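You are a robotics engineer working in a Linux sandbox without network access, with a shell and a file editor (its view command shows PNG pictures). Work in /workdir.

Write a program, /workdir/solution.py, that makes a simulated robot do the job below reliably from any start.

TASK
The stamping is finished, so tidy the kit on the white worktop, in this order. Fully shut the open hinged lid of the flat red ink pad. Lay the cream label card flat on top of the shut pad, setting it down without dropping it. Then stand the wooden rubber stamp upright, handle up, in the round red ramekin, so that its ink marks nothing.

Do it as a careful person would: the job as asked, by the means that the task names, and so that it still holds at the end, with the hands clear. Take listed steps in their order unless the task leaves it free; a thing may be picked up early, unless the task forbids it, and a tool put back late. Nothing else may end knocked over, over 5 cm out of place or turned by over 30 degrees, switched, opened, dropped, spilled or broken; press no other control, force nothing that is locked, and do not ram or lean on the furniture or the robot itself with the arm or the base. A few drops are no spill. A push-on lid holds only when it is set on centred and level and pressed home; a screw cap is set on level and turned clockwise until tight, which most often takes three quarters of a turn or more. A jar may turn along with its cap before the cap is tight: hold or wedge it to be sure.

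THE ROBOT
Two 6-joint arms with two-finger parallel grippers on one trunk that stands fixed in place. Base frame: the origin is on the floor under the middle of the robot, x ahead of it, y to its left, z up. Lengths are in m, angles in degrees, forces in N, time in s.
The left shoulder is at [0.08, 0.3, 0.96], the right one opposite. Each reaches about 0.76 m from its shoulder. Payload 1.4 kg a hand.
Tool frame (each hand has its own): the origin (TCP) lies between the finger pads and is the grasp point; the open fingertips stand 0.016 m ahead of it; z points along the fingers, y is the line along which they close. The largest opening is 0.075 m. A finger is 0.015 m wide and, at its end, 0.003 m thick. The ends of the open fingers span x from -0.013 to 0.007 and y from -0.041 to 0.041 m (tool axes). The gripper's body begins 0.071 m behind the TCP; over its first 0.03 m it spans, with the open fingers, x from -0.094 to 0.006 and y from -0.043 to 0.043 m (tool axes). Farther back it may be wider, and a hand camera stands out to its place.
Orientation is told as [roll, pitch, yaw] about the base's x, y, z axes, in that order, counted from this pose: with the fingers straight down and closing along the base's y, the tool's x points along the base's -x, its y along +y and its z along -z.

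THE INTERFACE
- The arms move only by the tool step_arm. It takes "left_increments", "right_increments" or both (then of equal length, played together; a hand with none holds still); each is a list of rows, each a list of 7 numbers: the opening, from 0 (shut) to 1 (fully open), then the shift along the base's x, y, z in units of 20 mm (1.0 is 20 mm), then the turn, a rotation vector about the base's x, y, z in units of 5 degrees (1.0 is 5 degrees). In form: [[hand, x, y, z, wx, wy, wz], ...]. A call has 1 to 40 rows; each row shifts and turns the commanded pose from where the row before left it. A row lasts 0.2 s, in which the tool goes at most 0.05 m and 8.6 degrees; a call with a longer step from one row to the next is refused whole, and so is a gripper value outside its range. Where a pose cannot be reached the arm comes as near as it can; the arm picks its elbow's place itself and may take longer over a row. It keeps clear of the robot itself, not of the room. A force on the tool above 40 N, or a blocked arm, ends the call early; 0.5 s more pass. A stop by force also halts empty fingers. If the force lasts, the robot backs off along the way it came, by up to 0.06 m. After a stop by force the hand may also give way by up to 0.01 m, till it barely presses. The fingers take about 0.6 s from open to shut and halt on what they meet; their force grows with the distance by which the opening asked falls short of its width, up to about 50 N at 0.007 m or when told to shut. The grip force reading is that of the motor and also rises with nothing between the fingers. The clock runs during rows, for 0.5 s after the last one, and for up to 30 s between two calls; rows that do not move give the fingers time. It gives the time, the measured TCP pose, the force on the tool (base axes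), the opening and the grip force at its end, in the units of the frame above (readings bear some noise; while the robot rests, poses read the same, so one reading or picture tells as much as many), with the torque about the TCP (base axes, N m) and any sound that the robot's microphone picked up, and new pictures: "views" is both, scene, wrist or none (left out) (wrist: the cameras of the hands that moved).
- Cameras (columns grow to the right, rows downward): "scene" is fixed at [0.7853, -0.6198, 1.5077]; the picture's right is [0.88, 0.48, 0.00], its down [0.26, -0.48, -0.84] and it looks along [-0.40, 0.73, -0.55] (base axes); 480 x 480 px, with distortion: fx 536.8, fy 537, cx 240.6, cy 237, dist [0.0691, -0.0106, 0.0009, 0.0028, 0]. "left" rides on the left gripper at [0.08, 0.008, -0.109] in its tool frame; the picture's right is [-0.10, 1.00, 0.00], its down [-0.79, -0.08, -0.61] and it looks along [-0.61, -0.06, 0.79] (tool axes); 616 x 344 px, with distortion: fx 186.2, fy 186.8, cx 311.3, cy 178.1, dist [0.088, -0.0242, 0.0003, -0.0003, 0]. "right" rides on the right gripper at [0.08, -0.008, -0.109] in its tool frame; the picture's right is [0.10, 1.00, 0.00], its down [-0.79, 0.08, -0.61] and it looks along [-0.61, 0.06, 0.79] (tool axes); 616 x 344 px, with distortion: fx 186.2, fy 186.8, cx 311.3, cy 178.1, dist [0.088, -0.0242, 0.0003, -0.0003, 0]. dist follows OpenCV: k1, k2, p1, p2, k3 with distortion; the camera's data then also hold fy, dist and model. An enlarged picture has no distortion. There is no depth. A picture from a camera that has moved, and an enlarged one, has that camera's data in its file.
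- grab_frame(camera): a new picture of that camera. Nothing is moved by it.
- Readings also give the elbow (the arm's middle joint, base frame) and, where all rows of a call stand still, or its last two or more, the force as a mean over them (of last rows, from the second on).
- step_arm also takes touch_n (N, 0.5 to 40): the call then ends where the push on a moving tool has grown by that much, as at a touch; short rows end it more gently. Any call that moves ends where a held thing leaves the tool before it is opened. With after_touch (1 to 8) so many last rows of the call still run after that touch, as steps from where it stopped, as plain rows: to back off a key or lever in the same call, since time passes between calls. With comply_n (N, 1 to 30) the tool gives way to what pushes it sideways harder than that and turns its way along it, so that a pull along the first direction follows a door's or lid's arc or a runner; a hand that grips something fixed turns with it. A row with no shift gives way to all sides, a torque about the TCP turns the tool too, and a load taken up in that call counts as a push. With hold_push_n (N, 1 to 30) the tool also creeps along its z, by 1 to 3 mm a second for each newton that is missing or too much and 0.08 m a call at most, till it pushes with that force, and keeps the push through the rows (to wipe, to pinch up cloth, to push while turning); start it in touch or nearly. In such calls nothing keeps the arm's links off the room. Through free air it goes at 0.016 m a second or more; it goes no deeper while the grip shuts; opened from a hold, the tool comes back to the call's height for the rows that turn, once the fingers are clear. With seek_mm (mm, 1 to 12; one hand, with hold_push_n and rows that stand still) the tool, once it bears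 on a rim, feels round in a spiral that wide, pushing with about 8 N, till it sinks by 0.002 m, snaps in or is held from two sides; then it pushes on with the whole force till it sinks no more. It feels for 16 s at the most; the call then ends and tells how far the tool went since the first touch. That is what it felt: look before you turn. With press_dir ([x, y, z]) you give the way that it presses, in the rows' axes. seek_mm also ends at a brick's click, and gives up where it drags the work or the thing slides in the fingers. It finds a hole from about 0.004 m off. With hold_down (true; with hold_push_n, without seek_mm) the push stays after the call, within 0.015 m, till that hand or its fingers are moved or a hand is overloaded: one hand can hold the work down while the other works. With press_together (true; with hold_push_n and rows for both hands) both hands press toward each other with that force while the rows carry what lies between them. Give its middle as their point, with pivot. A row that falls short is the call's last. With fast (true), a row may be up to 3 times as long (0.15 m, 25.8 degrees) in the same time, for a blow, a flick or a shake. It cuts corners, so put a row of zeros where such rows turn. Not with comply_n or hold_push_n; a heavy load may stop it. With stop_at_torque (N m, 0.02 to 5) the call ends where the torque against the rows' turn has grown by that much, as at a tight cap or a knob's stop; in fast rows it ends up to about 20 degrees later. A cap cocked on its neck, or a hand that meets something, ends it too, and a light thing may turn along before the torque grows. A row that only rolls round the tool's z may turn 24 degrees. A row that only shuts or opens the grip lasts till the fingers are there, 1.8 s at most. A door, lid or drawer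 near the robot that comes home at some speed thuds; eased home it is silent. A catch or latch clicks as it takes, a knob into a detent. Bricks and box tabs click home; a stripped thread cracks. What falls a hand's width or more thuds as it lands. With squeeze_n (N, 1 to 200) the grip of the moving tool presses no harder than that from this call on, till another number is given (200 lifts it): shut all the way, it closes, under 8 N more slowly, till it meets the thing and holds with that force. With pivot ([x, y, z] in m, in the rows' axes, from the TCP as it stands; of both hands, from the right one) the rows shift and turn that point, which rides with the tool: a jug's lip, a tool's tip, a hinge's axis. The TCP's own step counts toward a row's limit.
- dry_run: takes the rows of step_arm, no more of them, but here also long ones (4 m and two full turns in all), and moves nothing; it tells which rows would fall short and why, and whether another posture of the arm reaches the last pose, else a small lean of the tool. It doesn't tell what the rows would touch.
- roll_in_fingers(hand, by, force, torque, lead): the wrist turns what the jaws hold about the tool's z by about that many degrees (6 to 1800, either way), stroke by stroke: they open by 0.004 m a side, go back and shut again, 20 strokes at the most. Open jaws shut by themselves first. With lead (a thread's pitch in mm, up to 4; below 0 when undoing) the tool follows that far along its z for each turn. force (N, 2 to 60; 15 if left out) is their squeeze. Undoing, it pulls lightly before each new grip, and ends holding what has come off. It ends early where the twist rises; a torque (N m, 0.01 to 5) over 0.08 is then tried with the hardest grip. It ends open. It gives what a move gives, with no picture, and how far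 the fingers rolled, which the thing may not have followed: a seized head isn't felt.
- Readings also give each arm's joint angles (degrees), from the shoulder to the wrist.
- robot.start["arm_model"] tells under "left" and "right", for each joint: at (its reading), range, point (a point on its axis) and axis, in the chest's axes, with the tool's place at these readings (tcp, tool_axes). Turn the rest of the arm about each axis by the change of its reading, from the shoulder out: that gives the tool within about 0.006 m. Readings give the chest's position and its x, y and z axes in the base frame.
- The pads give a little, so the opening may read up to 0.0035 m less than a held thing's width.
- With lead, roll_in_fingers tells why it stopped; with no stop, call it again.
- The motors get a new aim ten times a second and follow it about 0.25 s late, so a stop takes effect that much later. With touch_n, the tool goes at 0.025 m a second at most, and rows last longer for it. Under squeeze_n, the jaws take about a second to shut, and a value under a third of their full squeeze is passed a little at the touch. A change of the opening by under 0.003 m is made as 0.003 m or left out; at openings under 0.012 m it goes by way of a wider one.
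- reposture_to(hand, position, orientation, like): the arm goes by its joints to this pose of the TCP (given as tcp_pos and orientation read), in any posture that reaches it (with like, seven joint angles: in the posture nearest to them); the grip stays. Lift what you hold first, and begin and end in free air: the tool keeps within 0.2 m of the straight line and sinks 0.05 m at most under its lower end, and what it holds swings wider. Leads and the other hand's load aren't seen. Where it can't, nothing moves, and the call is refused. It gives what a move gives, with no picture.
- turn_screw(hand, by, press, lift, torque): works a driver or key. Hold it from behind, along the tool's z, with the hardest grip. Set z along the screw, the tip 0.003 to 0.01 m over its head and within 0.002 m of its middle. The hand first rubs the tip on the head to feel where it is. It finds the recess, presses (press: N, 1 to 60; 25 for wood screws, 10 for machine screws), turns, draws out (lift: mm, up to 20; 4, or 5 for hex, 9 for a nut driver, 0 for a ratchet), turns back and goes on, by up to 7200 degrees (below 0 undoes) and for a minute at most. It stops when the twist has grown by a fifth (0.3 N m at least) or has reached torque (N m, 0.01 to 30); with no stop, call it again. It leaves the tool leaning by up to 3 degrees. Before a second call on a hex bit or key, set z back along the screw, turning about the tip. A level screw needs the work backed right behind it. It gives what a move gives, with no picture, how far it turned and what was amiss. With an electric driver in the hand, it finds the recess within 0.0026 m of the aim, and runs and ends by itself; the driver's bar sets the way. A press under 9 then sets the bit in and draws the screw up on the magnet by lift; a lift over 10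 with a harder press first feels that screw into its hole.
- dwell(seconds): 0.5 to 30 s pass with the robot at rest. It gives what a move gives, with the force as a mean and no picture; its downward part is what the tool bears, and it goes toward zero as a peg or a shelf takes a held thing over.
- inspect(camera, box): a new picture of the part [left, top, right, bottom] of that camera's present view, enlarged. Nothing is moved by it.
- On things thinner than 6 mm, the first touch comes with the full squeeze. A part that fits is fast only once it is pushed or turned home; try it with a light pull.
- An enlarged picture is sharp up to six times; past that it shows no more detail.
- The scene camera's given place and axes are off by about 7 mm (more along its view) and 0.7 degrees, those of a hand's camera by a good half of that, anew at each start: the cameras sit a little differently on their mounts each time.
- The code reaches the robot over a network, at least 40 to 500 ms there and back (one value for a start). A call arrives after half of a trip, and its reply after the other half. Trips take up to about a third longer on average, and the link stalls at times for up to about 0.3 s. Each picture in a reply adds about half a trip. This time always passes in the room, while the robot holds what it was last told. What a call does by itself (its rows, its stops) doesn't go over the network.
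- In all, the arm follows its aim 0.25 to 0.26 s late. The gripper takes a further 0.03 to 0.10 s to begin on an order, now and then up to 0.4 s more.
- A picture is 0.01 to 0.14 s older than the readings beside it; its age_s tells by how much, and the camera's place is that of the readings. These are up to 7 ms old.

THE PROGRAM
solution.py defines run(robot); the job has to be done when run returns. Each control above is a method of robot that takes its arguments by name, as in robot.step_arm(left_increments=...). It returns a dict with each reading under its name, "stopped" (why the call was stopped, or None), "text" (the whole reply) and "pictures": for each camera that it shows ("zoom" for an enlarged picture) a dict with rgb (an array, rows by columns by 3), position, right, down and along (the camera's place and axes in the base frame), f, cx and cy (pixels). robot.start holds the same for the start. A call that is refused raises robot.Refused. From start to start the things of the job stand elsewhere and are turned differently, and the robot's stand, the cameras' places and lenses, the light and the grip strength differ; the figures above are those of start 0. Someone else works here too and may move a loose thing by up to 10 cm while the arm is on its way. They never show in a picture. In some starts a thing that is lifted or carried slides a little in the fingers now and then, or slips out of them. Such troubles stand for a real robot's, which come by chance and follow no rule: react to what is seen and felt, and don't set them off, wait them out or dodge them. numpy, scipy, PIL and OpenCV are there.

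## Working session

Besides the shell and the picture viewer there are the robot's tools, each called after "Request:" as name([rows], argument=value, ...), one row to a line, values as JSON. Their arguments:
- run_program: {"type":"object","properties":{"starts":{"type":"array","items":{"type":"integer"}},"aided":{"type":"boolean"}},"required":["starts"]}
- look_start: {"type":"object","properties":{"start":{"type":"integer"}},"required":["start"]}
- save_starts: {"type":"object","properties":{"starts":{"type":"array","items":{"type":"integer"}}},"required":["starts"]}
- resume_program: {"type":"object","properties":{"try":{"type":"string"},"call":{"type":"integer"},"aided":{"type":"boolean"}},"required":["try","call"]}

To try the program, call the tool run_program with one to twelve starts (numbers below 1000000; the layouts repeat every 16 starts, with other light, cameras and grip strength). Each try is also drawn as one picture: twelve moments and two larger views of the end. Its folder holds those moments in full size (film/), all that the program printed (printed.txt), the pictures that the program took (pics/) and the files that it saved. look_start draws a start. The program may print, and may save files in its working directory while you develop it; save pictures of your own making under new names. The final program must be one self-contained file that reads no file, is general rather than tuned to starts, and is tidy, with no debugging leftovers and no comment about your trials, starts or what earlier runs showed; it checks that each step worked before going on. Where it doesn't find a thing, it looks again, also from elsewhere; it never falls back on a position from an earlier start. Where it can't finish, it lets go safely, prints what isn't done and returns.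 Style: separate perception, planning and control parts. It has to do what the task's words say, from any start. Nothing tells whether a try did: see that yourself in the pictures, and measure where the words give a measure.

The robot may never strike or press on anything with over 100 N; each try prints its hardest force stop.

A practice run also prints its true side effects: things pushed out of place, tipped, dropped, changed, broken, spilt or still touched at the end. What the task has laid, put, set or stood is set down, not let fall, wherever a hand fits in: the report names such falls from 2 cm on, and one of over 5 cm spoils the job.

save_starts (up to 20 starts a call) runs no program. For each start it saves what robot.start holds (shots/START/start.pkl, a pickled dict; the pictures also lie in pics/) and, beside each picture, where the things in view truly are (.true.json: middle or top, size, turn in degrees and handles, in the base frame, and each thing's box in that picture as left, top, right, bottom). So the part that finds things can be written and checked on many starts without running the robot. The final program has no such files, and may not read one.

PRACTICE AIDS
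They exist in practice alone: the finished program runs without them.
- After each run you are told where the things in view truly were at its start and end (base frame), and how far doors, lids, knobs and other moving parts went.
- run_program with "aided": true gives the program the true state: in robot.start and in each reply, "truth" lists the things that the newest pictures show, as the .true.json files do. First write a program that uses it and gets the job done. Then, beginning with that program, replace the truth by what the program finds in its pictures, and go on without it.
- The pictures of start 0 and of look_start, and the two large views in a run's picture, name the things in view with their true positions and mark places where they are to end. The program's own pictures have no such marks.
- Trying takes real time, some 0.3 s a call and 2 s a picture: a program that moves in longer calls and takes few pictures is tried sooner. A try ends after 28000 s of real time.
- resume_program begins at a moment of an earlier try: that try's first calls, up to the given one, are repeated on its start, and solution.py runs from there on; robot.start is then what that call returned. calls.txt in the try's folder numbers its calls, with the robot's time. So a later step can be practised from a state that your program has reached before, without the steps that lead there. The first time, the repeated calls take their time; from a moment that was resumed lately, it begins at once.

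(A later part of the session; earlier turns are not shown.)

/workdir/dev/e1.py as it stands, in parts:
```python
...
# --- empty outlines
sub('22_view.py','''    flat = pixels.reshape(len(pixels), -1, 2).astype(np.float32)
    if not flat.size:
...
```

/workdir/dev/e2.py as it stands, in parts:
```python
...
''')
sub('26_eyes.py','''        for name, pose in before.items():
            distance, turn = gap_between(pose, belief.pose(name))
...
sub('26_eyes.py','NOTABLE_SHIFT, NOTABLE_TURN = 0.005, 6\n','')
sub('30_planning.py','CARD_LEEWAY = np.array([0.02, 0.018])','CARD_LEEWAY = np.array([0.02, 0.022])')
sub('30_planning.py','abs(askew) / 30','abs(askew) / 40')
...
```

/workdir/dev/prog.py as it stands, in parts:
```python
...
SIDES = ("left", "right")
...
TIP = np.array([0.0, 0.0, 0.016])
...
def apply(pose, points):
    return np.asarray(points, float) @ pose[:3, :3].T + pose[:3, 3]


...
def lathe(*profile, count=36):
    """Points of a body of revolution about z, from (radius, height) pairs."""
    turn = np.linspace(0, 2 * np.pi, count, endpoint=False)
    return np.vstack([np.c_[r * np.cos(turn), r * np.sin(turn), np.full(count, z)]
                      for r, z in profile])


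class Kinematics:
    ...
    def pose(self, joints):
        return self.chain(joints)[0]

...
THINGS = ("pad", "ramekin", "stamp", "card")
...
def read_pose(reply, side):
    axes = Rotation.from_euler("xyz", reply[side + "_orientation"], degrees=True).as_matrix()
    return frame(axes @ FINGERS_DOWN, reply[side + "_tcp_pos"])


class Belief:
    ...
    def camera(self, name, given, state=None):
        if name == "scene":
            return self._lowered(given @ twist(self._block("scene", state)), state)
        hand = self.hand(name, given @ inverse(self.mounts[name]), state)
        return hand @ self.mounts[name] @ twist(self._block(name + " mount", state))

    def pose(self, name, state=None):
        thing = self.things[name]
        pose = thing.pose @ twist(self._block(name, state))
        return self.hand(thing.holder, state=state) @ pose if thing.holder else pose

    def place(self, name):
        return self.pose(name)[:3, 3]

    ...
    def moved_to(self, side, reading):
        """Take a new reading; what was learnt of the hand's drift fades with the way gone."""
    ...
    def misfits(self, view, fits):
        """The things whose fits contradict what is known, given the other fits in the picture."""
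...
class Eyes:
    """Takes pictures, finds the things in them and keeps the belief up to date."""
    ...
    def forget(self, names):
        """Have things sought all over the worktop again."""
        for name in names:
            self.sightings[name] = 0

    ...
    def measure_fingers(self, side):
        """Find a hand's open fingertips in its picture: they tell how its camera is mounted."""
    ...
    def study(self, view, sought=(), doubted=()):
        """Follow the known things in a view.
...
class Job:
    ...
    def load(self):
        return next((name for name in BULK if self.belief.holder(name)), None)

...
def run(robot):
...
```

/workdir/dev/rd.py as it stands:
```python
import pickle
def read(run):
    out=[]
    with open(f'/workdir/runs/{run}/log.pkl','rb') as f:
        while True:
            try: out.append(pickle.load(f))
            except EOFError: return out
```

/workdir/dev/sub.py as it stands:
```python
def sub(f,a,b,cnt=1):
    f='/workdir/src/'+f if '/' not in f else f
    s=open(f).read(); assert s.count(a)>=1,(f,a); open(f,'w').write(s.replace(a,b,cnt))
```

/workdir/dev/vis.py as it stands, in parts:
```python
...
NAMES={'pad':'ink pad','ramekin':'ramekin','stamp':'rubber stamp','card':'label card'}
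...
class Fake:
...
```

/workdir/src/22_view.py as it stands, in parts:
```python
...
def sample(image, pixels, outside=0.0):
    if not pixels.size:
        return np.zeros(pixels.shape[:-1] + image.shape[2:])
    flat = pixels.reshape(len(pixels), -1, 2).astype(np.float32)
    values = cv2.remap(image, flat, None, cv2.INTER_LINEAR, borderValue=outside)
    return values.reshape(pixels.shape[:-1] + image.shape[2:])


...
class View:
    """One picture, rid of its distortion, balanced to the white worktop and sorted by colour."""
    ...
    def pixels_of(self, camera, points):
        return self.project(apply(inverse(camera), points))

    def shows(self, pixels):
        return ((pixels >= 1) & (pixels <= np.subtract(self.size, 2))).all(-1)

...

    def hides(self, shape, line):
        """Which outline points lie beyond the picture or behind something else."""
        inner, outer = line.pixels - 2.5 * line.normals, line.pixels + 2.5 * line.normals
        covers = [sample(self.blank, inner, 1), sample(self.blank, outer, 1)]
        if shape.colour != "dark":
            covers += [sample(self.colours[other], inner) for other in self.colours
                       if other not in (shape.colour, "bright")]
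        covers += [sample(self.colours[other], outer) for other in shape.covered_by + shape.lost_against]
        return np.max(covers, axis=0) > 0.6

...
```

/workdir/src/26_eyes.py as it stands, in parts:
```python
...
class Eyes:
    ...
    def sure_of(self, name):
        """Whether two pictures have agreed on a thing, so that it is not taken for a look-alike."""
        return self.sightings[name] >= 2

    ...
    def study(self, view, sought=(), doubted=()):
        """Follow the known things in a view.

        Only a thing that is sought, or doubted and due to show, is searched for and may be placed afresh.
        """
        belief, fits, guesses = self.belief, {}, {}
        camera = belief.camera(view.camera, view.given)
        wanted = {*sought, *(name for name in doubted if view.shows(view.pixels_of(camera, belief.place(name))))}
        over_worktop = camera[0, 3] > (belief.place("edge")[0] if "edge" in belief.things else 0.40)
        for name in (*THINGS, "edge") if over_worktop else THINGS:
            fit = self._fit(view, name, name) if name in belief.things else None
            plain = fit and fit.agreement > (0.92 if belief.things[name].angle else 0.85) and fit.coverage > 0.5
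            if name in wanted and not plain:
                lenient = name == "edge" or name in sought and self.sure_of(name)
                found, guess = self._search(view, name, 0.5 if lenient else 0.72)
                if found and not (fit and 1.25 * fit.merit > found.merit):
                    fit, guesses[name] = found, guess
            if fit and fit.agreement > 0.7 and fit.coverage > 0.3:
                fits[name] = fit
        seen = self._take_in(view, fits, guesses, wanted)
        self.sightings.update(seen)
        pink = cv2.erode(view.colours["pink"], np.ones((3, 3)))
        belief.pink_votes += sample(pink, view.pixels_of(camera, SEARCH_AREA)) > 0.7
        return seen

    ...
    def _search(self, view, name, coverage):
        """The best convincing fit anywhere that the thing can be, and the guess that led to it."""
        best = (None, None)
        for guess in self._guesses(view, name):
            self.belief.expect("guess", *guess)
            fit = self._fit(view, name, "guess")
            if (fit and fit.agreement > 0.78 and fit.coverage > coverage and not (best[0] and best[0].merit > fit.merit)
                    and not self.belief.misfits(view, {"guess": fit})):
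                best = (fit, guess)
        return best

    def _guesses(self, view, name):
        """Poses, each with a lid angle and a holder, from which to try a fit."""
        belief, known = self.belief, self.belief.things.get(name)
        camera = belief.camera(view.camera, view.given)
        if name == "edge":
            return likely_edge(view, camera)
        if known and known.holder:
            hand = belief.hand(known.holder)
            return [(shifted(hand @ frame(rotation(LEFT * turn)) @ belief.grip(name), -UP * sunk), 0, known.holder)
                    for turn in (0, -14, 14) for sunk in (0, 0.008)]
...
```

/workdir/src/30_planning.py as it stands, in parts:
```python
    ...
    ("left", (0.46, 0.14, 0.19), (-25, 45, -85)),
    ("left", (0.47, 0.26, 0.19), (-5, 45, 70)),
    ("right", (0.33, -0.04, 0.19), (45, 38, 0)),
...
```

```bash
cd /workdir/dev; cat alike.py; cat ev.py; cat rp.py; python3 - <<'E'
import pickle, numpy as np
d=pickle.load(open('/tmp/alike.pkl','rb'))
print(len(d))
for name in ('pad','ramekin','stamp','card'):
    for tr in (True,False):
        a=np.array([r[5:] for r in d if r[2]==name and bool(r[3])==tr],float)
        if not len(a): continue
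        print(name,tr,len(a))
        for i,l in enumerate('agr cov merit g06 t06 g075 t075'.split()):
            print('   ',l,np.round(np.nanpercentile(a[:,i],[0,2,10,25,50,75,90,100]),2))
E
```

```text
# every acceptable candidate in every survey picture, searched from scratch, true or false, with its ground share
from rp import *
import glob,os,pickle,multiprocessing as mp
def one(run):
    L=read(run); T={t['name']:t for t in L[0][2]['truth']}; o=[]
    for k,kw,rep in L[1:40]:
        if k!='before': T={**{t['name']:t for t in rep.get('truth',[])},**T}
    for n,m in views(run):
        if n>27: break
        eyes,view,sought=m(); b=eyes.belief; cam=b.camera(view.camera,view.given)
        if len(sought)<5: continue
        b.things.clear(); other=np.max([view.colours[c] for c in('red','wood','cream','pink')],axis=0); ground=((other<.5)&(view.light>.5)).astype(np.float32)
        for name in THINGS:
            for g in eyes._guesses(view,name):
                b.expect('guess',*g); f=eyes._fit(view,name,'guess')
                if f and f.agreement>.78 and f.coverage>.5 and not b.misfits(view,{'guess':f}):
                    p=(cam@f.pose)[:3,3]; sh=[]
                    for r in (.06,.075):
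                        px=view.pixels_of(cam,lathe((r,0),count=32)+p*(1,1,0)); px=px[view.shows(px)]
                        sh+= [sample(ground,px).mean() if len(px) else 0, sample(np.maximum(view.colours['wood'],view.colours['cream']),px).mean() if len(px) else 0]
                    o.append((run,n,name,np.linalg.norm(p[:2]-T[NAMES[name]]['centre'][:2])<.035,p[:2].round(3),f.agreement,f.coverage,f.merit,*sh))
    return o
if __name__=='__main__':
    cv2.setNumThreads(1)
    runs=sorted(os.path.basename(d) for p in sys.argv[1:] for d in glob.glob(f'/workdir/runs/{p}*'))
    with mp.Pool(2) as P: R=sum(P.map(one,runs),[])
    pickle.dump(R,open('/tmp/alike.pkl','wb'))
    for name in THINGS:
        t=np.array([r[5:] for r in R if r[2]==name and r[3] and r[6]>.72]); print(name,len(t),'true: min/p2/p10',np.percentile(t,[0,2,10],axis=0)[:,[2,3,5]].round(2).tolist(),'max tan',t[:,[4,6]].max(0).round(2))
    for r in R:
        if not r[3]: print(r[0][2:],r[1],r[2],r[4],'a%.2f c%.2f m%.0f ground %.2f tan %.2f | %.2f %.2f'%r[5:])
# replay all logged views of runs through the current perception; job-level expect() events are taken from the log
from rp import *
import multiprocessing as mp, glob, os
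def replay(run,verbose=False,save=None):
    L=read(run); n=0; T={}; out=[]; stats=[]; held=[]; false=0; lastT={}; miss=0; want=0; t0=time.time()
    for i,(k,kw,rep) in enumerate(L):
        if k=='start': eyes=Eyes(Fake(rep)); b=eyes.belief; T={t['name']:t for t in rep.get('truth',[])}; continue
        if k!='before':
            n+=1
            for t in rep.get('truth',[]): T[t['name']]=t
            if k=='step_arm':
                for s in SIDES: b.moved_to(s,read_pose(rep,s))
                if kw.get('squeeze_n')==30: b.hand_over('stamp','left' if 'left_increments' in kw else 'right')
            if k=='grab_frame': pic=rep['pictures'][kw['camera']]; eyes.cameras[kw['camera']]=pic
            if k=='inspect':
                pic=rep['pictures']['zoom']
                if i+1>=len(L) or L[i+1][0]!='before':
                    eyes._enlarged=lambda *a,v=View(kw['camera'],pic):v; eyes.measure_fingers(kw['camera'])
            continue
        old=Belief(L[0][2]); old.state,old.covariance,old.slots,old.readings=rep['state'],rep['cov'],rep['slots'],rep['readings']; old.things={m:Thing(t['pose'],t['angle'],t['holder']) for m,t in rep['things'].items()}
        for m in THINGS:
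            if m in old.things:
                s=old.slots[m]; th=old.things[m]
                if not old.state[s].any() or th.holder!=b.holder(m):
                    if th.holder and b.holder(m)==th.holder: m=='card' and b.unsettle(m)
                    elif th.holder: b.expect(m,b.hand(th.holder)@th.pose,th.angle,th.holder)
                    else: b.expect(m,th.pose,th.angle)
        v=View(kw['camera'],pic); eyes.moved.clear(); seen=eyes.study(v,[m for m in kw['sought'] if m not in kw.get('vouched',())],kw.get('doubted',() if kw['sought'] else THINGS))
        if save and n in save: cv2.imwrite(f'/workdir/pics/e_{run}_{n}.png',draw(eyes,v,seen=seen))
        line=f"v{n:03d} {v.camera[:2]} saw {''.join(m[0] if m in seen else '-' for m in (*THINGS,'edge'))} want {''.join(m[0] for m in kw['sought'])} mv {''.join(m[0] for m in eyes.moved)}"; bad=False
        if len(kw['sought'])<5: want+=len(kw['sought']); miss+=len(set(kw['sought'])-seen)
        for m in THINGS:
            if m in b.things and NAMES[m] in T:
                t=T[NAMES[m]]; e=(b.place(m)[:2]-t['centre'][:2]-np.median([b.place(o)[:2]-T[NAMES[o]]['centre'][:2] for o in THINGS if o in b.things and NAMES[o] in T],axis=0))*1000
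                line+=f" {m[:2]}({e[0]:.0f},{e[1]:.0f})"
                if m in eyes.moved and n>14 and m in lastT and np.linalg.norm(np.subtract(t['centre'],lastT[m]))<.004: false+=1; bad=True
                if m in seen: lastT[m]=t['centre']
                if b.holder(m): held.append(np.hypot(*(e-(b.pose(m)[:2,2]*-39 if m=='stamp' else 0))))
                if m in seen and n>12:
                    stats.append(np.hypot(*e)); bad|=np.hypot(*e)>6
        if 'pad' in b.things: line+=f" lid{b.angle('pad'):.0f}"
        if verbose or bad and '-b' in sys.argv: out.append('   '+line)
    return f"{run}: mean err {np.mean(stats):.1f} p90 {np.percentile(stats,90):.1f} held {np.mean(held):.1f}/{np.max(held):.0f} false {false} missed {miss}/{want} {time.time()-t0:.0f}s\n"+'\n'.join(out)
if __name__=='__main__':
    a=[x for x in sys.argv[1:] if x[0]!='-']; runs=sorted(os.path.basename(d) for p in a for d in glob.glob(f'/workdir/runs/{p}*'))
    save=[int(x[2:]) for x in sys.argv if x.startswith('-s')]
    cv2.setNumThreads(1)
    with mp.Pool(2) as P:
        R=P.starmap(replay,[(r,'-v' in sys.argv,save) for r in runs])
        import re
        if '-t' not in sys.argv:
            for r in R: print(r.split('\n')[0] if '-q' in sys.argv else r)
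        X=np.array([[float(x) for x in re.findall(r'[0-9.]+',r.split('\n')[0].split(':')[1].replace('p90',''))] for r in R])
        print('ALL err %.2f p90 %.2f held %.2f max %.1f false %.1f missed %.1f/%.0f'%tuple(X.mean(0)[:7]))
# replay helper: views(run) yields (call number, View, sought, eyes restored to the logged belief before that view)
from vis import *
from rd import read
def views(run):
    L=read(run); n=0; pic=None
    for k,kw,rep in L:
        if k=='start': start=rep; continue
        if k!='before':
            n+=1
            if k=='grab_frame': pic=rep['pictures'][kw['camera']]
            if k=='inspect': pic=rep['pictures']['zoom']
            continue
        def make(kw=kw,rep=rep,pic=pic):
            eyes=Eyes(Fake(start)); b=eyes.belief
            b.state,b.covariance,b.slots,b.readings=rep['state'].copy(),rep['cov'].copy(),dict(rep['slots']),dict(rep['readings'])
            b.things={m:Thing(t['pose'],t['angle'],t['holder']) for m,t in rep['things'].items()}
            return eyes,View(kw['camera'],pic),kw['sought']
        yield n,make
def at(run,n):
    return next(m for k,m in views(run) if k==n)()
def est(b):
    o=''
    for n in THINGS:
        if n in b.things:
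            p=b.pose(n); o+=f" {n[:2]}({p[0,3]*1000:.0f},{p[1,3]*1000:.0f},{p[2,3]*1000:.0f},y{yaw_of(p):.0f},t{tilt_of(p):.0f})"
    if 'pad' in b.things: o+=f" lid{b.angle('pad'):.1f}"
    if 'edge' in b.things: o+=f" e{b.place('edge')[0]*1000:.0f}"
    return o
def tries(eyes,view,name):
    for g in eyes._guesses(view,name):
        eyes.belief.expect('guess',*g); f=eyes._fit(view,name,'guess')
        cam=eyes.belief.camera(view.camera,view.given)
        s=f"  guess {(g[0][:3,3]*1000).round()} y{yaw_of(g[0]):.0f} a{g[1]}"
        if f: p=cam@f.pose; s+=f" -> {(p[:3,3]*1000).round()} y{yaw_of(p):.0f} t{tilt_of(p):.0f} a{f.angle:.0f} agr {f.agreement:.2f} cov {f.coverage:.2f} merit {f.merit:.0f} misfit {eyes.belief.misfits(view,{'guess':f})}"
        print(s)
def picture(eyes,view,name,slot='guess',zoom=5,f=None):
    "fit + per point status crop; green agree, yellow hidden, blue not found, magenta found elsewhere"
    f=f or eyes._fit(view,name,slot); sh=SHAPES[name]
    l=sh.outline(view,f.pose,f.angle); sc=view.pixels_per_mm(apply(f.pose,l.points))
    shift,found=view.edges(sh,l,int(max(3,2*sc))); hid=view.hides(sh,l); ok=found&(abs(shift)<2.5*np.hypot(.4,.35*sc)+.3)
    lo=np.clip(l.pixels.min(0)-15,0,None).astype(int); hi=np.minimum(l.pixels.max(0)+15,view.size).astype(int)
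    zoom=min(zoom,500/(hi-lo).max())
    ims=[]
    for im in (view.rgb[...,::-1],cv2.cvtColor((view.colours[sh.colour]*255).clip(0,255).astype(np.uint8),cv2.COLOR_GRAY2BGR)):
        im=cv2.resize(im[lo[1]:hi[1],lo[0]:hi[0]],None,fx=zoom,fy=zoom,interpolation=cv2.INTER_CUBIC)
        for u,o,h,fo in zip((l.pixels-lo+.5)*zoom-.5,ok,hid,found):
            cv2.circle(im,(int(u[0]),int(u[1])),2,(0,200,0) if o else (0,255,255) if h else (255,0,255) if fo else (255,0,0),-1)
        ims.append(im)
    return ims
2081
pad True 462
    agr [0.79 0.87 0.95 0.98 1.   1.   1.   1.  ]
    cov [0.51 0.54 0.71 0.85 0.95 0.99 1.   1.  ]
    merit [ 23.19  29.38  41.09  47.    58.19  72.73  90.03 102.  ]
    g06 [0.01 0.21 0.36 0.43 0.5  0.59 0.66 0.77]
    t06 [0.   0.   0.   0.   0.   0.01 0.06 0.29]
    g075 [0.24 0.44 0.56 0.66 0.72 0.78 0.91 1.  ]
    t075 [0.   0.   0.   0.   0.   0.04 0.09 0.36]
pad False 83
    agr [0.78 0.78 0.8  0.84 0.88 0.95 0.98 1.  ]
    cov [0.51 0.51 0.52 0.53 0.56 0.6  0.69 1.  ]
    merit [10.24 11.02 12.67 13.89 15.75 17.51 22.91 40.  ]
    g06 [0.19 0.19 0.33 0.45 0.53 0.62 0.69 0.72]
    t06 [0.   0.   0.   0.   0.02 0.15 0.24 0.42]
    g075 [0.22 0.32 0.39 0.54 0.7  0.76 0.78 0.86]
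    t075 [0.   0.   0.   0.03 0.08 0.19 0.34 0.53]
ramekin True 449
    agr [0.79 0.8  0.94 0.98 1.   1.   1.   1.  ]
    cov [0.6  0.66 0.79 0.88 0.94 0.97 1.   1.  ]
    merit [11.91 12.8  21.   25.   33.   43.06 56.05 77.14]
    g06 [0.24 0.37 0.5  0.59 0.7  0.73 0.74 0.88]
    t06 [0.   0.   0.   0.05 0.16 0.23 0.27 0.47]
    g075 [0.32 0.44 0.5  0.63 0.75 0.79 0.82 1.  ]
    t075 [0.   0.   0.01 0.1  0.17 0.24 0.34 0.52]
ramekin False 50
    agr [0.92 0.95 0.95 1.   1.   1.   1.   1.  ]
    cov [0.75 0.75 0.78 0.9  0.96 1.   1.   1.  ]
    merit [18.   18.   19.12 20.   22.   23.   24.1  29.  ]
    g06 [0.28 0.32 0.54 0.6  0.7  0.73 0.74 0.77]
    t06 [0.   0.   0.   0.   0.04 0.22 0.24 0.49]
    g075 [0.35 0.35 0.55 0.63 0.73 0.78 0.78 0.81]
    t075 [0.   0.   0.   0.01 0.03 0.22 0.27 0.5 ]
stamp True 401
    agr [0.8  0.88 0.93 0.97 1.   1.   1.   1.  ]
    cov [0.52 0.65 0.77 0.88 0.96 1.   1.   1.  ]
    merit [ 9.49 12.64 19.   23.   31.   40.   48.   74.  ]
    g06 [0.08 0.38 0.5  0.63 0.75 0.88 0.91 1.  ]
    t06 [0.   0.01 0.07 0.1  0.15 0.29 0.38 0.83]
    g075 [0.19 0.34 0.48 0.58 0.69 0.84 0.94 1.  ]
    t075 [0.   0.01 0.06 0.09 0.17 0.34 0.4  0.76]
stamp False 63
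    agr [0.79 0.79 0.8  0.85 0.92 1.   1.   1.  ]
    cov [0.52 0.52 0.53 0.56 0.77 0.8  0.88 0.97]
    merit [ 6.79  6.79  7.88 10.   13.18 16.34 21.   34.  ]
    g06 [0.   0.02 0.09 0.36 0.51 0.64 0.89 0.94]
    t06 [0.07 0.07 0.1  0.17 0.32 0.41 0.58 0.95]
    g075 [0.04 0.07 0.16 0.35 0.59 0.7  0.84 0.93]
    t075 [0.04 0.07 0.11 0.16 0.33 0.42 0.51 0.82]
card True 362
    agr [0.78 0.86 0.91 0.95 0.98 1.   1.   1.  ]
    cov [0.51 0.59 0.7  0.88 0.95 1.   1.   1.  ]
    merit [11.02 15.55 24.39 29.   36.08 46.   57.   70.  ]
    g06 [0.41 0.59 0.68 0.78 0.94 1.   1.   1.  ]
    t06 [0.   0.   0.   0.   0.02 0.1  0.16 0.36]
    g075 [0.47 0.5  0.69 0.75 0.88 1.   1.   1.  ]
    t075 [0.   0.   0.   0.   0.01 0.06 0.16 0.31]
card False 211
    agr [0.78 0.78 0.81 0.84 0.9  0.95 1.   1.  ]
    cov [0.51 0.52 0.53 0.56 0.61 0.69 0.77 1.  ]
    merit [ 5.12  6.94  8.26  9.76 11.68 14.58 18.14 32.16]
    g06 [0.   0.   0.   0.   0.2  0.36 0.57 0.94]
    t06 [0.   0.01 0.25 0.4  0.63 0.73 0.81 0.92]
    g075 [0.   0.   0.   0.01 0.24 0.47 0.68 1.  ]
    t075 [0.   0.   0.19 0.35 0.63 0.7  0.76 0.87]
```

```bash
cd /workdir/dev; python3 - <<'E'
import pickle, numpy as np
d=pickle.load(open('/tmp/alike.pkl','rb'))
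for name in ('card','stamp','pad'):
    F=[r for r in d if r[2]==name and not r[3] and r[6]>.72]
    print(name,len(F))
    for r in F:
        if name!='card' or r[8]>.3: print('  ',r[0][2:],r[1],r[4],'a%.2f c%.2f m%.0f g%.2f t%.2f | %.2f %.2f'%r[5:])
    T=[r for r in d if r[2]==name and r[3] and r[6]>.72 and r[10]<.4]
    print(' true low ground',len(T))
    for r in T: print('  ',r[0][2:],r[1],r[4],'a%.2f c%.2f m%.0f g%.2f t%.2f | %.2f %.2f'%r[5:])
E
```

```text
card 34
   4_start102 9 [0.615 0.018] a1.00 c0.78 m18 g0.76 t0.25 | 0.88 0.13
   4_start9 8 [ 0.545 -0.06 ] a0.94 c0.94 m30 g0.78 t0.05 | 0.73 0.04
   8_start201 8 [ 0.544 -0.062] a0.94 c0.89 m29 g0.75 t0.00 | 0.72 0.00
   8_start9 8 [ 0.545 -0.059] a0.94 c0.94 m30 g0.78 t0.02 | 0.72 0.01
   8_start9 8 [ 0.545 -0.059] a0.94 c0.94 m30 g0.78 t0.02 | 0.72 0.01
   9_start208 9 [0.763 0.302] a1.00 c0.80 m12 g0.37 t0.69 | 0.41 0.67
   9_start209 9 [0.703 0.178] a0.88 c0.79 m12 g0.31 t0.60 | 0.34 0.41
   9_start213 18 [0.7   0.357] a0.86 c0.75 m9 g0.38 t0.43 | 0.47 0.39
   9_start217 8 [ 0.546 -0.062] a0.97 c0.91 m30 g0.77 t0.00 | 0.72 0.00
   0_start214 8 [ 0.508 -0.018] a0.89 c0.89 m26 g0.94 t0.08 | 1.00 0.00
   0_start220 18 [0.725 0.303] a0.86 c0.75 m9 g0.39 t0.32 | 0.40 0.30
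   2_start220 20 [0.717 0.302] a0.93 c0.81 m11 g0.36 t0.33 | 0.41 0.33
   2_start224 11 [0.768 0.302] a1.00 c0.81 m13 g0.34 t0.69 | 0.39 0.66
   2_start9 10 [ 0.546 -0.062] a0.92 c0.92 m28 g0.78 t0.01 | 0.74 0.01
   2_start9 10 [ 0.547 -0.061] a0.94 c0.91 m28 g0.78 t0.01 | 0.73 0.01
   4_start229 20 [0.706 0.367] a0.92 c0.75 m10 g0.35 t0.44 | 0.37 0.43
   4_start230 11 [ 0.577 -0.031] a1.00 c1.00 m30 g0.67 t0.35 | 0.93 0.11
   4_start230 11 [0.62  0.019] a0.94 c0.74 m15 g0.75 t0.27 | 0.83 0.18
   4_start233 10 [ 0.544 -0.062] a0.89 c0.89 m26 g0.76 t0.01 | 0.72 0.00
   4_start233 10 [ 0.544 -0.06 ] a0.97 c0.92 m31 g0.76 t0.02 | 0.72 0.00
 true low ground 0
stamp 38
   4_start100 9 [0.535 0.507] a1.00 c0.78 m14 g0.12 t0.78 | 0.32 0.66
   4_start100 20 [0.51  0.438] a1.00 c0.83 m20 g0.60 t0.40 | 0.59 0.42
   4_start100 20 [0.521 0.509] a1.00 c0.86 m18 g0.00 t0.95 | 0.09 0.82
   4_start101 9 [0.693 0.366] a1.00 c0.80 m16 g0.49 t0.21 | 0.66 0.19
   4_start101 9 [0.702 0.376] a0.94 c0.79 m13 g0.48 t0.22 | 0.69 0.16
   4_start101 9 [0.705 0.378] a0.93 c0.78 m12 g0.48 t0.22 | 0.72 0.16
   4_start101 9 [0.7   0.374] a0.94 c0.79 m13 g0.48 t0.22 | 0.68 0.17
   4_start112 20 [0.415 0.306] a0.85 c0.79 m17 g0.49 t0.12 | 0.48 0.12
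   4_start3 9 [0.476 0.393] a1.00 c0.92 m22 g0.89 t0.11 | 0.72 0.13
   8_start205 5 [0.423 0.425] a0.88 c0.82 m21 g0.38 t0.40 | 0.29 0.47
   8_start206 9 [0.455 0.285] a0.96 c0.88 m21 g0.67 t0.32 | 0.65 0.35
   8_start206 20 [0.48  0.368] a0.79 c0.79 m12 g0.36 t0.60 | 0.47 0.52
   9_start208 9 [0.394 0.233] a1.00 c0.96 m27 g0.80 t0.17 | 0.91 0.12
   9_start209 9 [0.561 0.231] a1.00 c0.74 m17 g0.94 t0.08 | 0.78 0.09
   9_start211 9 [0.48  0.417] a1.00 c0.95 m21 g0.89 t0.07 | 0.84 0.10
   9_start211 9 [0.479 0.415] a1.00 c0.95 m21 g0.89 t0.08 | 0.86 0.10
   9_start212 20 [0.524 0.5  ] a0.94 c0.80 m14 g0.02 t0.87 | 0.11 0.75
   9_start213 9 [0.677 0.337] a0.94 c0.79 m13 g0.55 t0.16 | 0.59 0.13
   9_start213 9 [0.704 0.374] a1.00 c0.79 m15 g0.51 t0.22 | 0.69 0.17
   9_start213 9 [0.711 0.382] a1.00 c0.78 m14 g0.54 t0.22 | 0.73 0.14
   9_start213 20 [0.66 0.35] a0.84 c0.84 m15 g0.75 t0.14 | 0.83 0.12
   9_start215 21 [0.478 0.368] a0.86 c0.76 m14 g0.90 t0.09 | 0.84 0.16
   0_start220 20 [0.475 0.434] a0.90 c0.82 m15 g0.04 t0.88 | 0.15 0.76
   2_start220 22 [0.473 0.437] a0.89 c0.73 m13 g0.02 t0.91 | 0.19 0.75
   2_start224 11 [0.396 0.234] a1.00 c0.96 m27 g0.81 t0.15 | 0.89 0.15
   2_start225 20 [0.644 0.282] a1.00 c0.75 m18 g0.85 t0.16 | 0.93 0.08
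   4_start227 11 [0.484 0.409] a0.81 c0.77 m11 g0.89 t0.10 | 0.80 0.12
   4_start228 22 [0.511 0.435] a0.95 c0.79 m17 g0.62 t0.38 | 0.59 0.41
   4_start228 22 [0.524 0.507] a0.84 c0.76 m11 g0.02 t0.94 | 0.12 0.80
   4_start229 11 [0.673 0.336] a0.94 c0.80 m14 g0.52 t0.11 | 0.57 0.13
   4_start229 11 [0.701 0.377] a1.00 c0.78 m14 g0.49 t0.18 | 0.66 0.21
   4_start229 11 [0.705 0.381] a1.00 c0.78 m14 g0.48 t0.21 | 0.67 0.20
   4_start229 20 [0.654 0.334] a1.00 c0.76 m16 g0.90 t0.11 | 0.70 0.11
   4_start229 22 [0.665 0.356] a0.84 c0.84 m15 g0.69 t0.20 | 0.75 0.17
   4_start235 11 [0.45  0.314] a0.88 c0.81 m17 g0.47 t0.50 | 0.52 0.46
   4_start235 22 [0.423 0.314] a0.81 c0.79 m15 g0.59 t0.24 | 0.41 0.33
   4_start236 10 [0.527 0.35 ] a1.00 c0.97 m34 g0.62 t0.27 | 0.57 0.36
   4_start238 20 [0.504 0.34 ] a0.96 c0.85 m20 g0.67 t0.32 | 0.65 0.34
 true low ground 9
   8_start200 5 [0.358 0.497] a1.00 c1.00 m36 g0.38 t0.55 | 0.33 0.58
   8_start200 7 [0.352 0.511] a0.96 c0.96 m22 g0.44 t0.52 | 0.36 0.57
   8_start200 7 [0.351 0.503] a0.89 c0.89 m19 g0.47 t0.51 | 0.39 0.56
   8_start205 5 [0.429 0.409] a0.81 c0.76 m17 g0.43 t0.32 | 0.28 0.40
   8_start207 9 [0.505 0.361] a0.90 c0.86 m15 g0.15 t0.83 | 0.22 0.74
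   9_start210 7 [0.416 0.38 ] a0.91 c0.91 m18 g0.38 t0.59 | 0.40 0.54
   9_start216 5 [0.369 0.501] a1.00 c1.00 m33 g0.44 t0.50 | 0.27 0.55
   0_start222 9 [0.477 0.328] a0.95 c0.83 m18 g0.19 t0.79 | 0.20 0.76
   4_start232 7 [0.373 0.502] a1.00 c1.00 m41 g0.48 t0.18 | 0.34 0.24
pad 8
   4_start112 9 [0.621 0.075] a0.97 c0.91 m37 g0.19 t0.09 | 0.39 0.15
   8_start200 7 [0.594 0.376] a1.00 c1.00 m40 g0.52 t0.00 | 0.66 0.00
   9_start208 9 [0.617 0.071] a0.98 c0.93 m38 g0.19 t0.07 | 0.39 0.15
   9_start213 9 [0.561 0.211] a0.89 c0.76 m24 g0.62 t0.12 | 0.75 0.08
   2_start224 11 [0.619 0.071] a0.98 c0.95 m39 g0.19 t0.08 | 0.39 0.15
   4_start229 11 [0.562 0.22 ] a0.86 c0.74 m24 g0.57 t0.12 | 0.72 0.10
   4_start232 9 [0.6   0.384] a1.00 c0.97 m39 g0.56 t0.00 | 0.65 0.00
   4_start232 9 [0.598 0.381] a1.00 c0.95 m38 g0.58 t0.00 | 0.66 0.00
 true low ground 3
   9_start218 9 [0.603 0.128] a0.98 c0.96 m43 g0.15 t0.11 | 0.37 0.15
   4_start234 11 [0.607 0.129] a0.98 c0.91 m41 g0.18 t0.09 | 0.34 0.15
   4_start235 20 [0.43  0.115] a0.91 c0.91 m59 g0.24 t0.20 | 0.36 0.33
```

```bash
cd /workdir/dev; cat sub.py; python3 - <<'E'
from sub import sub
sub('22_view.py', '''    def hides(self, shape, line):''', '''    def white_share(self, camera, points):
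        """How many of the points in sight show the bare worktop."""
        pixels = self.pixels_of(camera, points)
        tinted = np.max([sample(self.colours[name], pixels) for name in ("red", "wood", "cream", "pink")], axis=0)
        return ((tinted < 0.5) & (sample(self.light, pixels) > 0.5)).sum() / max(self.shows(pixels).sum(), 1)

    def hides(self, shape, line):''')
sub('26_eyes.py', '''            if name in wanted and not plain:
                lenient = name == "edge" or name in sought and self.sure_of(name)
                found, guess = self._search(view, name, 0.5 if lenient else 0.72)
''', '''            if name in wanted and not (plain and self.sure_of(name)):
                coverage = 0.3 if name == "edge" else 0.5 if name in sought and self.sure_of(name) else 0.72
                found, guess = self._search(view, name, coverage)
''')
sub('26_eyes.py', '''            if (fit and fit.agreement > 0.78 and fit.coverage > coverage and not (best[0] and best[0].merit > fit.merit)
                    and not self.belief.misfits(view, {"guess": fit})):
                best = (fit, guess)
        return best
''', '''            if (fit and fit.agreement > 0.78 and fit.coverage > coverage and not (best[0] and best[0].merit > fit.merit)
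                    and not self.belief.misfits(view, {"guess": fit}) and not self._look_alike(view, name, guess[0])):
                best = (fit, guess)
        return best

    def _look_alike(self, view, name, pose):
        """Whether a newly found card or stamp lacks the white worktop around it."""
        if name not in ("card", "stamp") or self.sure_of(name) or pose[2, 3] > 0.004:
            return False
        ring = lathe((0.06, 0)) + pose[:3, 3]
        if "edge" in self.belief.things:
            ring = ring[ring[:, 0] > self.belief.place("edge")[0]]
        return view.white_share(self.belief.camera(view.camera, view.given), ring) < 0.42
''')
sub('30_planning.py', '''("left", (0.47, 0.26, 0.19), (-5, 45, 70)),''', '''("left", (0.51, 0.26, 0.19), (5, 45, 80)),''')
E
export OMP_NUM_THREADS=1 OPENBLAS_NUM_THREADS=1; ./build.sh dev/hook.py; ls /workdir/runs | tail -14; time python3 ev.py 024 -q
```

```text
def sub(f,a,b,cnt=1):
    f='/workdir/src/'+f if '/' not in f else f
    s=open(f).read(); assert s.count(a)>=1,(f,a); open(f,'w').write(s.replace(a,b,cnt))
024_start227
024_start228
024_start229
024_start230
024_start232
024_start233
024_start234
024_start235
024_start236
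024_start237
024_start238
x014_start107
x018_start204
x019_start214
numpy/_core/fromnumeric.py:3860: RuntimeWarning: Mean of empty slice.
  return _methods._mean(a, axis=axis, dtype=dtype,
numpy/_core/_methods.py:144: RuntimeWarning: invalid value encountered in scalar divide
  ret = ret.dtype.type(ret / rcount)
numpy/_core/fromnumeric.py:3860: RuntimeWarning: Mean of empty slice.
  return _methods._mean(a, axis=axis, dtype=dtype,
numpy/_core/_methods.py:144: RuntimeWarning: invalid value encountered in scalar divide
  ret = ret.dtype.type(ret / rcount)
multiprocessing.pool.RemoteTraceback: 
"""
Traceback (most recent call last):
  File "/workdir/dev/ev.py", line 43, in replay
    return f"{run}: mean err {np.mean(stats):.1f} p90 {np.percentile(stats,90):.1f} held {np.mean(held):.1f}/{np.max(held):.0f} false {false} missed {miss}/{want} {time.time()-t0:.0f}s\n"+'\n'.join(out)
                                                                                                              ~~~~~~^^^^^^
ValueError: zero-size array to reduction operation maximum which has no identity
"""

The above exception was the direct cause of the following exception:

Traceback (most recent call last):
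  File "/workdir/dev/ev.py", line 49, in <module>
    R=P.starmap(replay,[(r,'-v' in sys.argv,save) for r in runs])
ValueError: zero-size array to reduction operation maximum which has no identity

real	2m38.188s
user	4m2.078s
sys	0m1.320s
```

```bash
cd /workdir/dev; sed -i 's/out=\[\]; stats=\[\]; held=\[\]/out=[]; stats=[1.]; held=[1.]/' ev.py; cat > sv.py <<'E'
# survey-only replay from scratch: after each survey picture, which things are sure / wrong
from rp import *
import multiprocessing as mp, glob, os
def one(run):
    L=read(run); T={}; out=''; t0=time.time(); nv=0; done=None
    for i,(k,kw,rep) in enumerate(L):
        if k=='start': eyes=Eyes(Fake(rep)); b=eyes.belief; T={t['name']:t for t in rep.get('truth',[])}; continue
        if k!='before':
            for t in rep.get('truth',[]): T[t['name']]=t
            if k in('step_arm','reposture_to'):
                for s in SIDES: b.moved_to(s,read_pose(rep,s))
            if k=='grab_frame': pic=rep['pictures'][kw['camera']]; eyes.cameras[kw['camera']]=pic
            if k=='inspect':
                pic=rep['pictures']['zoom']
                if i+1>=len(L) or L[i+1][0]!='before':
                    eyes._enlarged=lambda *a,v=View(kw['camera'],pic):v; eyes.measure_fingers(kw['camera'])
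            continue
        if len(kw['sought'])<5: break
        nv+=1; seen=eyes.study(View(kw['camera'],pic),kw['sought'])
        if nv>3: eyes.forget(eyes.moved); eyes.moved.clear()
        out+=' '+''.join(m[0].upper() if m in seen and eyes.sure_of(m) else m[0] if m in seen else '-' for m in (*THINGS,'edge'))
    err=[np.linalg.norm(b.place(m)[:2]-T[NAMES[m]]['centre'][:2])*1000 if m in b.things and NAMES[m] in T else 999 for m in THINGS]
    ok=all(eyes.sure_of(m) for m in (*THINGS,'edge')) and max(err)<20
    return f"{'  ' if ok else '!!'}{run[1:]:12s}{out} | {np.round(err).astype(int)} e{b.place('edge')[0]*1000 if 'edge' in b.things else 0:.0f} {time.time()-t0:.0f}s"
if __name__=='__main__':
    runs=sorted(os.path.basename(d) for p in sys.argv[1:] for d in glob.glob(f'/workdir/runs/{p}*'))
    cv2.setNumThreads(1)
    with mp.Pool(2) as P:
        for r in P.map(one,runs): print(r)
E
export OMP_NUM_THREADS=1 OPENBLAS_NUM_THREADS=1; time python3 sv.py 024 022 020 019
```

```text
  19_start208  prsce PRS-- PRS-- PRSC- P-SCE | [6 6 6 6] e384 8s
  19_start209  p-sc- PrSC- PRSC- PRSC- P--Ce -RS-- PRSC- PRSCE | [5 6 5 5] e383 9s
  19_start210  prsc- PRSC- PRSC- PRSC- P--Ce -RS-- PRSC- PRSCE ----- | [5 5 5 4] e332 10s
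  19_start211  prsce PRSC- PRSC- PRSC- P--CE | [2 3 3 2] e380 10s
  19_start212  -rs-- pRSc- PRSC- PRSC- P--Ce -RS-- PR-C- PRSCE | [1 2 2 2] e380 11s
  19_start213  prsc- PRSC- PRSC- PRSC- P--Ce PRS-- PRSC- PRSCE P-SC- | [5 3 4 5] e374 11s
  19_start215  prs-- PRSc- PRSC- PRSC- P--Ce -RS-- PRSC- PRSCE P---- | [4 3 3 4] e381 10s
  19_start216  p-sce P--C- PrSC- PR-C- ---CE | [4 4 3 5] e330 6s
  19_start217  prsc- PRSC- PRSC- PRSC- P-SCe -R--- PRSC- PRS-E P--C- | [3 3 3 2] e378 10s
  19_start218  prsc- PRSC- PRSC- PRSC- P-SCe PR--- PRSC- PRSCE P---- | [1 1 1 2] e379 9s
  19_start219  prsce PRSC- PRSC- PRSC- P--CE | [0 2 1 3] e379 7s
  20_start214  prs-- P-Sc- PRSC- PRSC- P--Ce PRS-- PRSC- PRS-E | [2 4 4 1] e377 9s
  20_start220  prsc- PRSC- PRSC- PRSC- P--Ce -RS-- PR-C- -RSCE | [2 2 2 1] e379 9s
  20_start221  --sce -r-C- pR-C- PRSC- P--CE | [6 6 6 5] e333 8s
  20_start222  prsc- PRSC- PRSC- PRsC- P--Ce -Rs-- PRSC- PRS-E PR-C- | [7 7 5 8] e385 10s
  20_start223  prs-- PRSc- PRSC- PRSC- P--Ce PRS-- PRSC- PRS-E PR--- | [1 2 1 1] e378 10s
  20_start231  prs-- PRSc- PRSC- PRSC- P--Ce -RS-- PR-C- PRSCE | [4 2 2 3] e381 10s
  22_start2    prsce PRSC- PRSC- PRSC- P--CE | [4 5 5 3] e330 8s
  22_start220  prsc- PRSC- PRSC- PRSC- P--Ce -RS-- PR-C- -RSCE | [4 4 4 4] e379 9s
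  22_start223  prs-- PRSc- PRSC- PRSC- P--Ce PRS-- PRSC- PRS-E PR--- | [1 2 1 2] e378 10s
  22_start224  prsc- -RS-- -RS-- PRSC- P-SCe -RS-- PRSC- PRSCE | [9 8 8 8] e386 14s
  22_start225  prs-- PRSc- PR-C- PRSC- P--Ce -RS-- PRSC- PRSCE P-S-- | [7 7 7 7] e383 9s
  22_start9    prsce PRSC- PRSC- PRSC- P-SCE | [3 6 5 2] e380 8s
  24_start226  p-sce PrSC- PRSC- PRSC- P--CE | [4 3 4 3] e331 7s
  24_start227  -rs-- pRS-- PR--- PRSc- P--Ce -RS-- PR--- PRS-E | [2 3 3 2] e379 12s
  24_start228  prs-- PRSc- PRSC- PRSC- P--Ce -RS-- PR-C- -RSCE P---- | [2 2 2 2] e380 9s
  24_start229  p-sc- P-S-- Pr-C- PRSC- P--Ce PRS-- PRSC- PRSCE P-SC- | [4 4 3 3] e376 11s
  24_start230  prsc- PRS-- PRSC- PRSC- P--Ce PRS-- PRSC- PRS-E PR-C- | [2 4 3 0] e378 10s
  24_start232  prsce P--C- PRSC- PR-C- ---CE | [3 2 2 2] e330 6s
  24_start233  prsce PRSC- PRSC- PRSC- P-SCE -R--- PRSC- PRS-E | [3 4 4 3] e378 10s
  24_start234  --sce prSC- PRSC- PRSC- P-SCE | [2 2 2 3] e380 8s
  24_start235  pr-c- PRs-- PRSC- PRSC- P--Ce -RS-- PRSC- PRS-E -R-C- | [1 2 1 1] e379 12s
  24_start236  prsce PRSC- PRSC- PRSC- P--CE | [3 4 3 4] e381 7s
  24_start237  p-sce -rSC- PRS-- PRSC- P--CE | [3 2 2 3] e331 9s
  24_start238  p-sce PrSC- PRSC- PRsC- P--CE -Rs-- PRSC- | [5 4 3 6] e382 10s
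real	3m7.419s
user	5m12.795s
sys	0m1.960s
```

```bash
cd /workdir; cat dev/lg.sh; cat dev/hook.py | head -80; cat > dev/padmove.py <<'E'
# when does the pad move relative to the calls, and where is the fingertip
from rp import *
import glob,os
for p in sys.argv[1:]:
  for d in sorted(glob.glob(f'/workdir/runs/{p}*')):
    run=os.path.basename(d); L=read(run); last=None; rows=[]; n=0
    for k,kw,rep in L:
        if k=='before': continue
        n+=k!='start'
        t=next((t for t in rep.get('truth',[]) if t['name']==NAMES['pad']),None)
        tips={s:apply(read_pose(rep,s),TIP) for s in SIDES} if 'left_tcp_pos' in rep else None
        if tips: T=tips
        rows.append((n,k,rep.get('time_s'),None if t is None else np.array(t['centre']),T))
    c=[r for r in rows if r[3] is not None]
    for a,b in zip(c,c[1:]):
        if np.linalg.norm((a[3]-b[3])[:2])>.012:
            print(run)
            for r in rows[max(0,a[0]-4):b[0]+3]:
                ref=a[3]
                print('   ',r[0],r[1],r[2],None if r[3] is None else r[3].round(3),'d%.0f'%(1000*min(np.linalg.norm(r[4][s]-ref) for s in SIDES)))
            break
E
cd dev; python3 padmove.py 024_start236 024_start228 022_start9 020_start220
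```

```text
#!/bin/bash
# lg.sh run [drop-pattern things] : compact log
sed -E "s/ (${2:-ra|st})\([^)]*\)//g; s/ +/ /g; s/, /,/g" /workdir/runs/$1/log.txt | awk '{ if ($4=="settle" && $1==last) next; last=$1; print }'


# ---- dev hook (never part of the final program)
import pickle, sys, time, traceback
_LOG=[]; _T={}; _N={'pad':'ink pad','ramekin':'ramekin','stamp':'rubber stamp','card':'label card'}
def _log(*a):
    with open('log.txt','a') as f: print(*a,file=f)
def _keep(*e):
    with open('log.pkl','ab') as f: pickle.dump(e,f)
class _Proxy:
    def __init__(s,r): s._r=r; s.start=r.start; s.Refused=r.Refused; s.n=0; s.t=0; _keep('start',{},r.start)
    def __getattr__(s,k):
        def call(**kw):
            rep=getattr(s._r,k)(**kw); s.n+=1; s.t=rep.get('time_s',s.t); _keep(k,kw,rep)
            for t in rep.get('truth',[]): _T[t['name']]=t
            if rep.get('heard') or rep.get('stopped'): _log('      !!',s.n,rep.get('heard'),rep.get('stopped'))
            return rep
        return call
def _truth():
    o=''
    for n,m in _N.items():
        if m in _T: t=_T[m]; o+=f" {n[:2]}({t['centre'][0]*1000:.0f},{t['centre'][1]*1000:.0f},{(t['foot_top_z'][0] if n!='card' else t['centre'][2]-.0005)*1000-910:.0f},y{t['yaw']:.0f},t{t['tilt']:.0f})"
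    if 'ink pad lid' in _T: o+=f" lid{_T['ink pad lid']['now']}"
    return o
def _est(b):
    o=''
    for n in THINGS:
        if n in b.things:
            p=b.pose(n); o+=f" {n[:2]}({p[0,3]*1000:.0f},{p[1,3]*1000:.0f},{p[2,3]*1000:.0f},y{yaw_of(p):.0f},t{tilt_of(p):.0f})"
    if 'pad' in b.things: o+=f" lid{b.angle('pad'):.1f}"
    if 'edge' in b.things: o+=f" e{b.place('edge')[0]*1000:.0f}"
    return o
def _wrap(cls,name,post):
    f=getattr(cls,name)
    def g(self,*a,**k):
        r=f(self,*a,**k); post(self,r,a,k); return r
    setattr(cls,name,g)
_u=View._undistorted
def _und(self,p):
    r=_u(self,p); self.rgb=r[0].clip(0,255).astype(np.uint8); return r
View._undistorted=_und
_study=Eyes.study
def _studied(self,view,sought=(),doubted=()):
    b=self.belief; _keep('before',{'camera':view.camera,'sought':tuple(sought),'doubted':tuple(doubted),'fingers':set(self.fingers_seen)},dict(state=b.state,cov=b.covariance,slots=b.slots,things={n:vars(t) for n,t in b.things.items()},readings=b.readings))
    seen=_study(self,view,sought,doubted); im=view.rgb[...,::-1].copy(); cam=b.camera(view.camera,view.given)
    for n in (*THINGS,'edge'):
        if n in b.things:
            l=SHAPES[n].outline(view,inverse(cam)@b.pose(n),b.angle(n))
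            for u in l.pixels[view.shows(l.pixels)]: cv2.circle(im,(int(u[0]*16),int(u[1]*16)),10,(0,200,0) if n in seen else (255,0,0),-1,cv2.LINE_AA,4)
    cv2.imwrite(f'v{_P.n:03d}.jpg',im)
    _log(f"  v{_P.n:03d} {view.camera[:2]} saw {''.join(n[0] if n in seen else '-' for n in (*THINGS,'edge'))} want {''.join(n[0] for n in sought)} moved {''.join(n[0] for n in self.moved)} E{_est(b)}")
    return seen
Eyes.study=_studied
def _moved(name):
    def post(self,r,a,k):
        e=untwist(inverse(self.aimed)@self.pose); e=self.pose[:3,:3]@e[3:]
        _log(f"  {_P.n:4d} {_P.t:5.0f}s {self.side[0]} {name} tip{(self.tip*1000).round().astype(int).tolist()} err{e.round(1).tolist()} w{self.width*1000:.1f} T{_truth()}")
    return post
for _m in ('travel','glide','brush','settle','grip','press','slide'): _wrap(Arm,_m,_moved(_m))
def _announce(name):
    f=getattr(Job,name)
    def g(self,*a,**k):
        _log('==',name,_P.n); _P.marks.append(f'{name.split(chr(95))[0]}{_P.n}'); return f(self,*a,**k)
    setattr(Job,name,g)
for _m in [m for m in vars(Job) if m.split('_')[0] in('tip','press','drag','pinch','put','nudge','grasp','review','let','turn','get','return')]: _announce(_m)
_sb=Job.stand_back
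def _sbk(self):
    if sys.exc_info()[0]: _log(traceback.format_exc()[-700:])
    _sb(self)
Job.stand_back=_sbk
_run=run
def run(robot):
    global _P
    _P=_Proxy(robot); _P.marks=[]; t=time.time()
    try: _run(_P)
    except Exception: _log(traceback.format_exc()); print(traceback.format_exc()[-600:])
    print(' '.join(_P.marks),f'calls {_P.n} sim {_P.t:.0f}s real {time.time()-t:.0f}s')
024_start236
    21 inspect None [ 0.602 -0.041  0.917] d142
    22 step_arm 30.4 [ 0.602 -0.041  0.917] d109
    23 inspect None [ 0.602 -0.041  0.917] d109
    24 step_arm 31.8 [ 0.602 -0.041  0.917] d85
    25 inspect None [ 0.602 -0.041  0.917] d85
    26 step_arm 35.5 [0.688 0.001 0.917] d38
    27 step_arm 36.5 [0.688 0.001 0.917] d74
    28 inspect None [0.688 0.001 0.917] d74
024_start228
    30 inspect None [0.638 0.017 0.917] d149
    31 step_arm 52.5 [0.638 0.017 0.917] d103
    32 inspect None [0.638 0.017 0.917] d103
    33 step_arm 54.3 [0.638 0.017 0.917] d90
    34 inspect None [0.638 0.017 0.917] d90
    35 step_arm 58.1 [0.69  0.009 0.917] d53
    36 step_arm 59.4 [0.69  0.009 0.917] d89
    37 inspect None [0.69  0.009 0.917] d89
022_start9
    20 inspect None [0.526 0.125 0.917] d141
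    21 step_arm 32.4 [0.526 0.125 0.917] d103
    22 inspect None [0.526 0.125 0.917] d103
    23 step_arm 34.2 [0.526 0.125 0.917] d83
    24 inspect None [0.526 0.125 0.917] d83
    25 step_arm 38.0 [0.575 0.175 0.917] d42
    26 step_arm 39.3 [0.575 0.175 0.917] d75
    27 inspect None [0.575 0.175 0.917] d75
020_start220
    25 inspect None [ 0.602 -0.041  0.917] d147
    26 step_arm 47.6 [ 0.602 -0.041  0.917] d106
    27 inspect None [ 0.602 -0.041  0.917] d106
    28 step_arm 49.6 [ 0.602 -0.041  0.917] d86
    29 inspect None [ 0.602 -0.041  0.917] d86
    30 step_arm 53.4 [0.666 0.029 0.917] d35
    31 step_arm 54.5 [0.666 0.029 0.917] d68
    32 inspect None [0.666 0.029 0.917] d68
```

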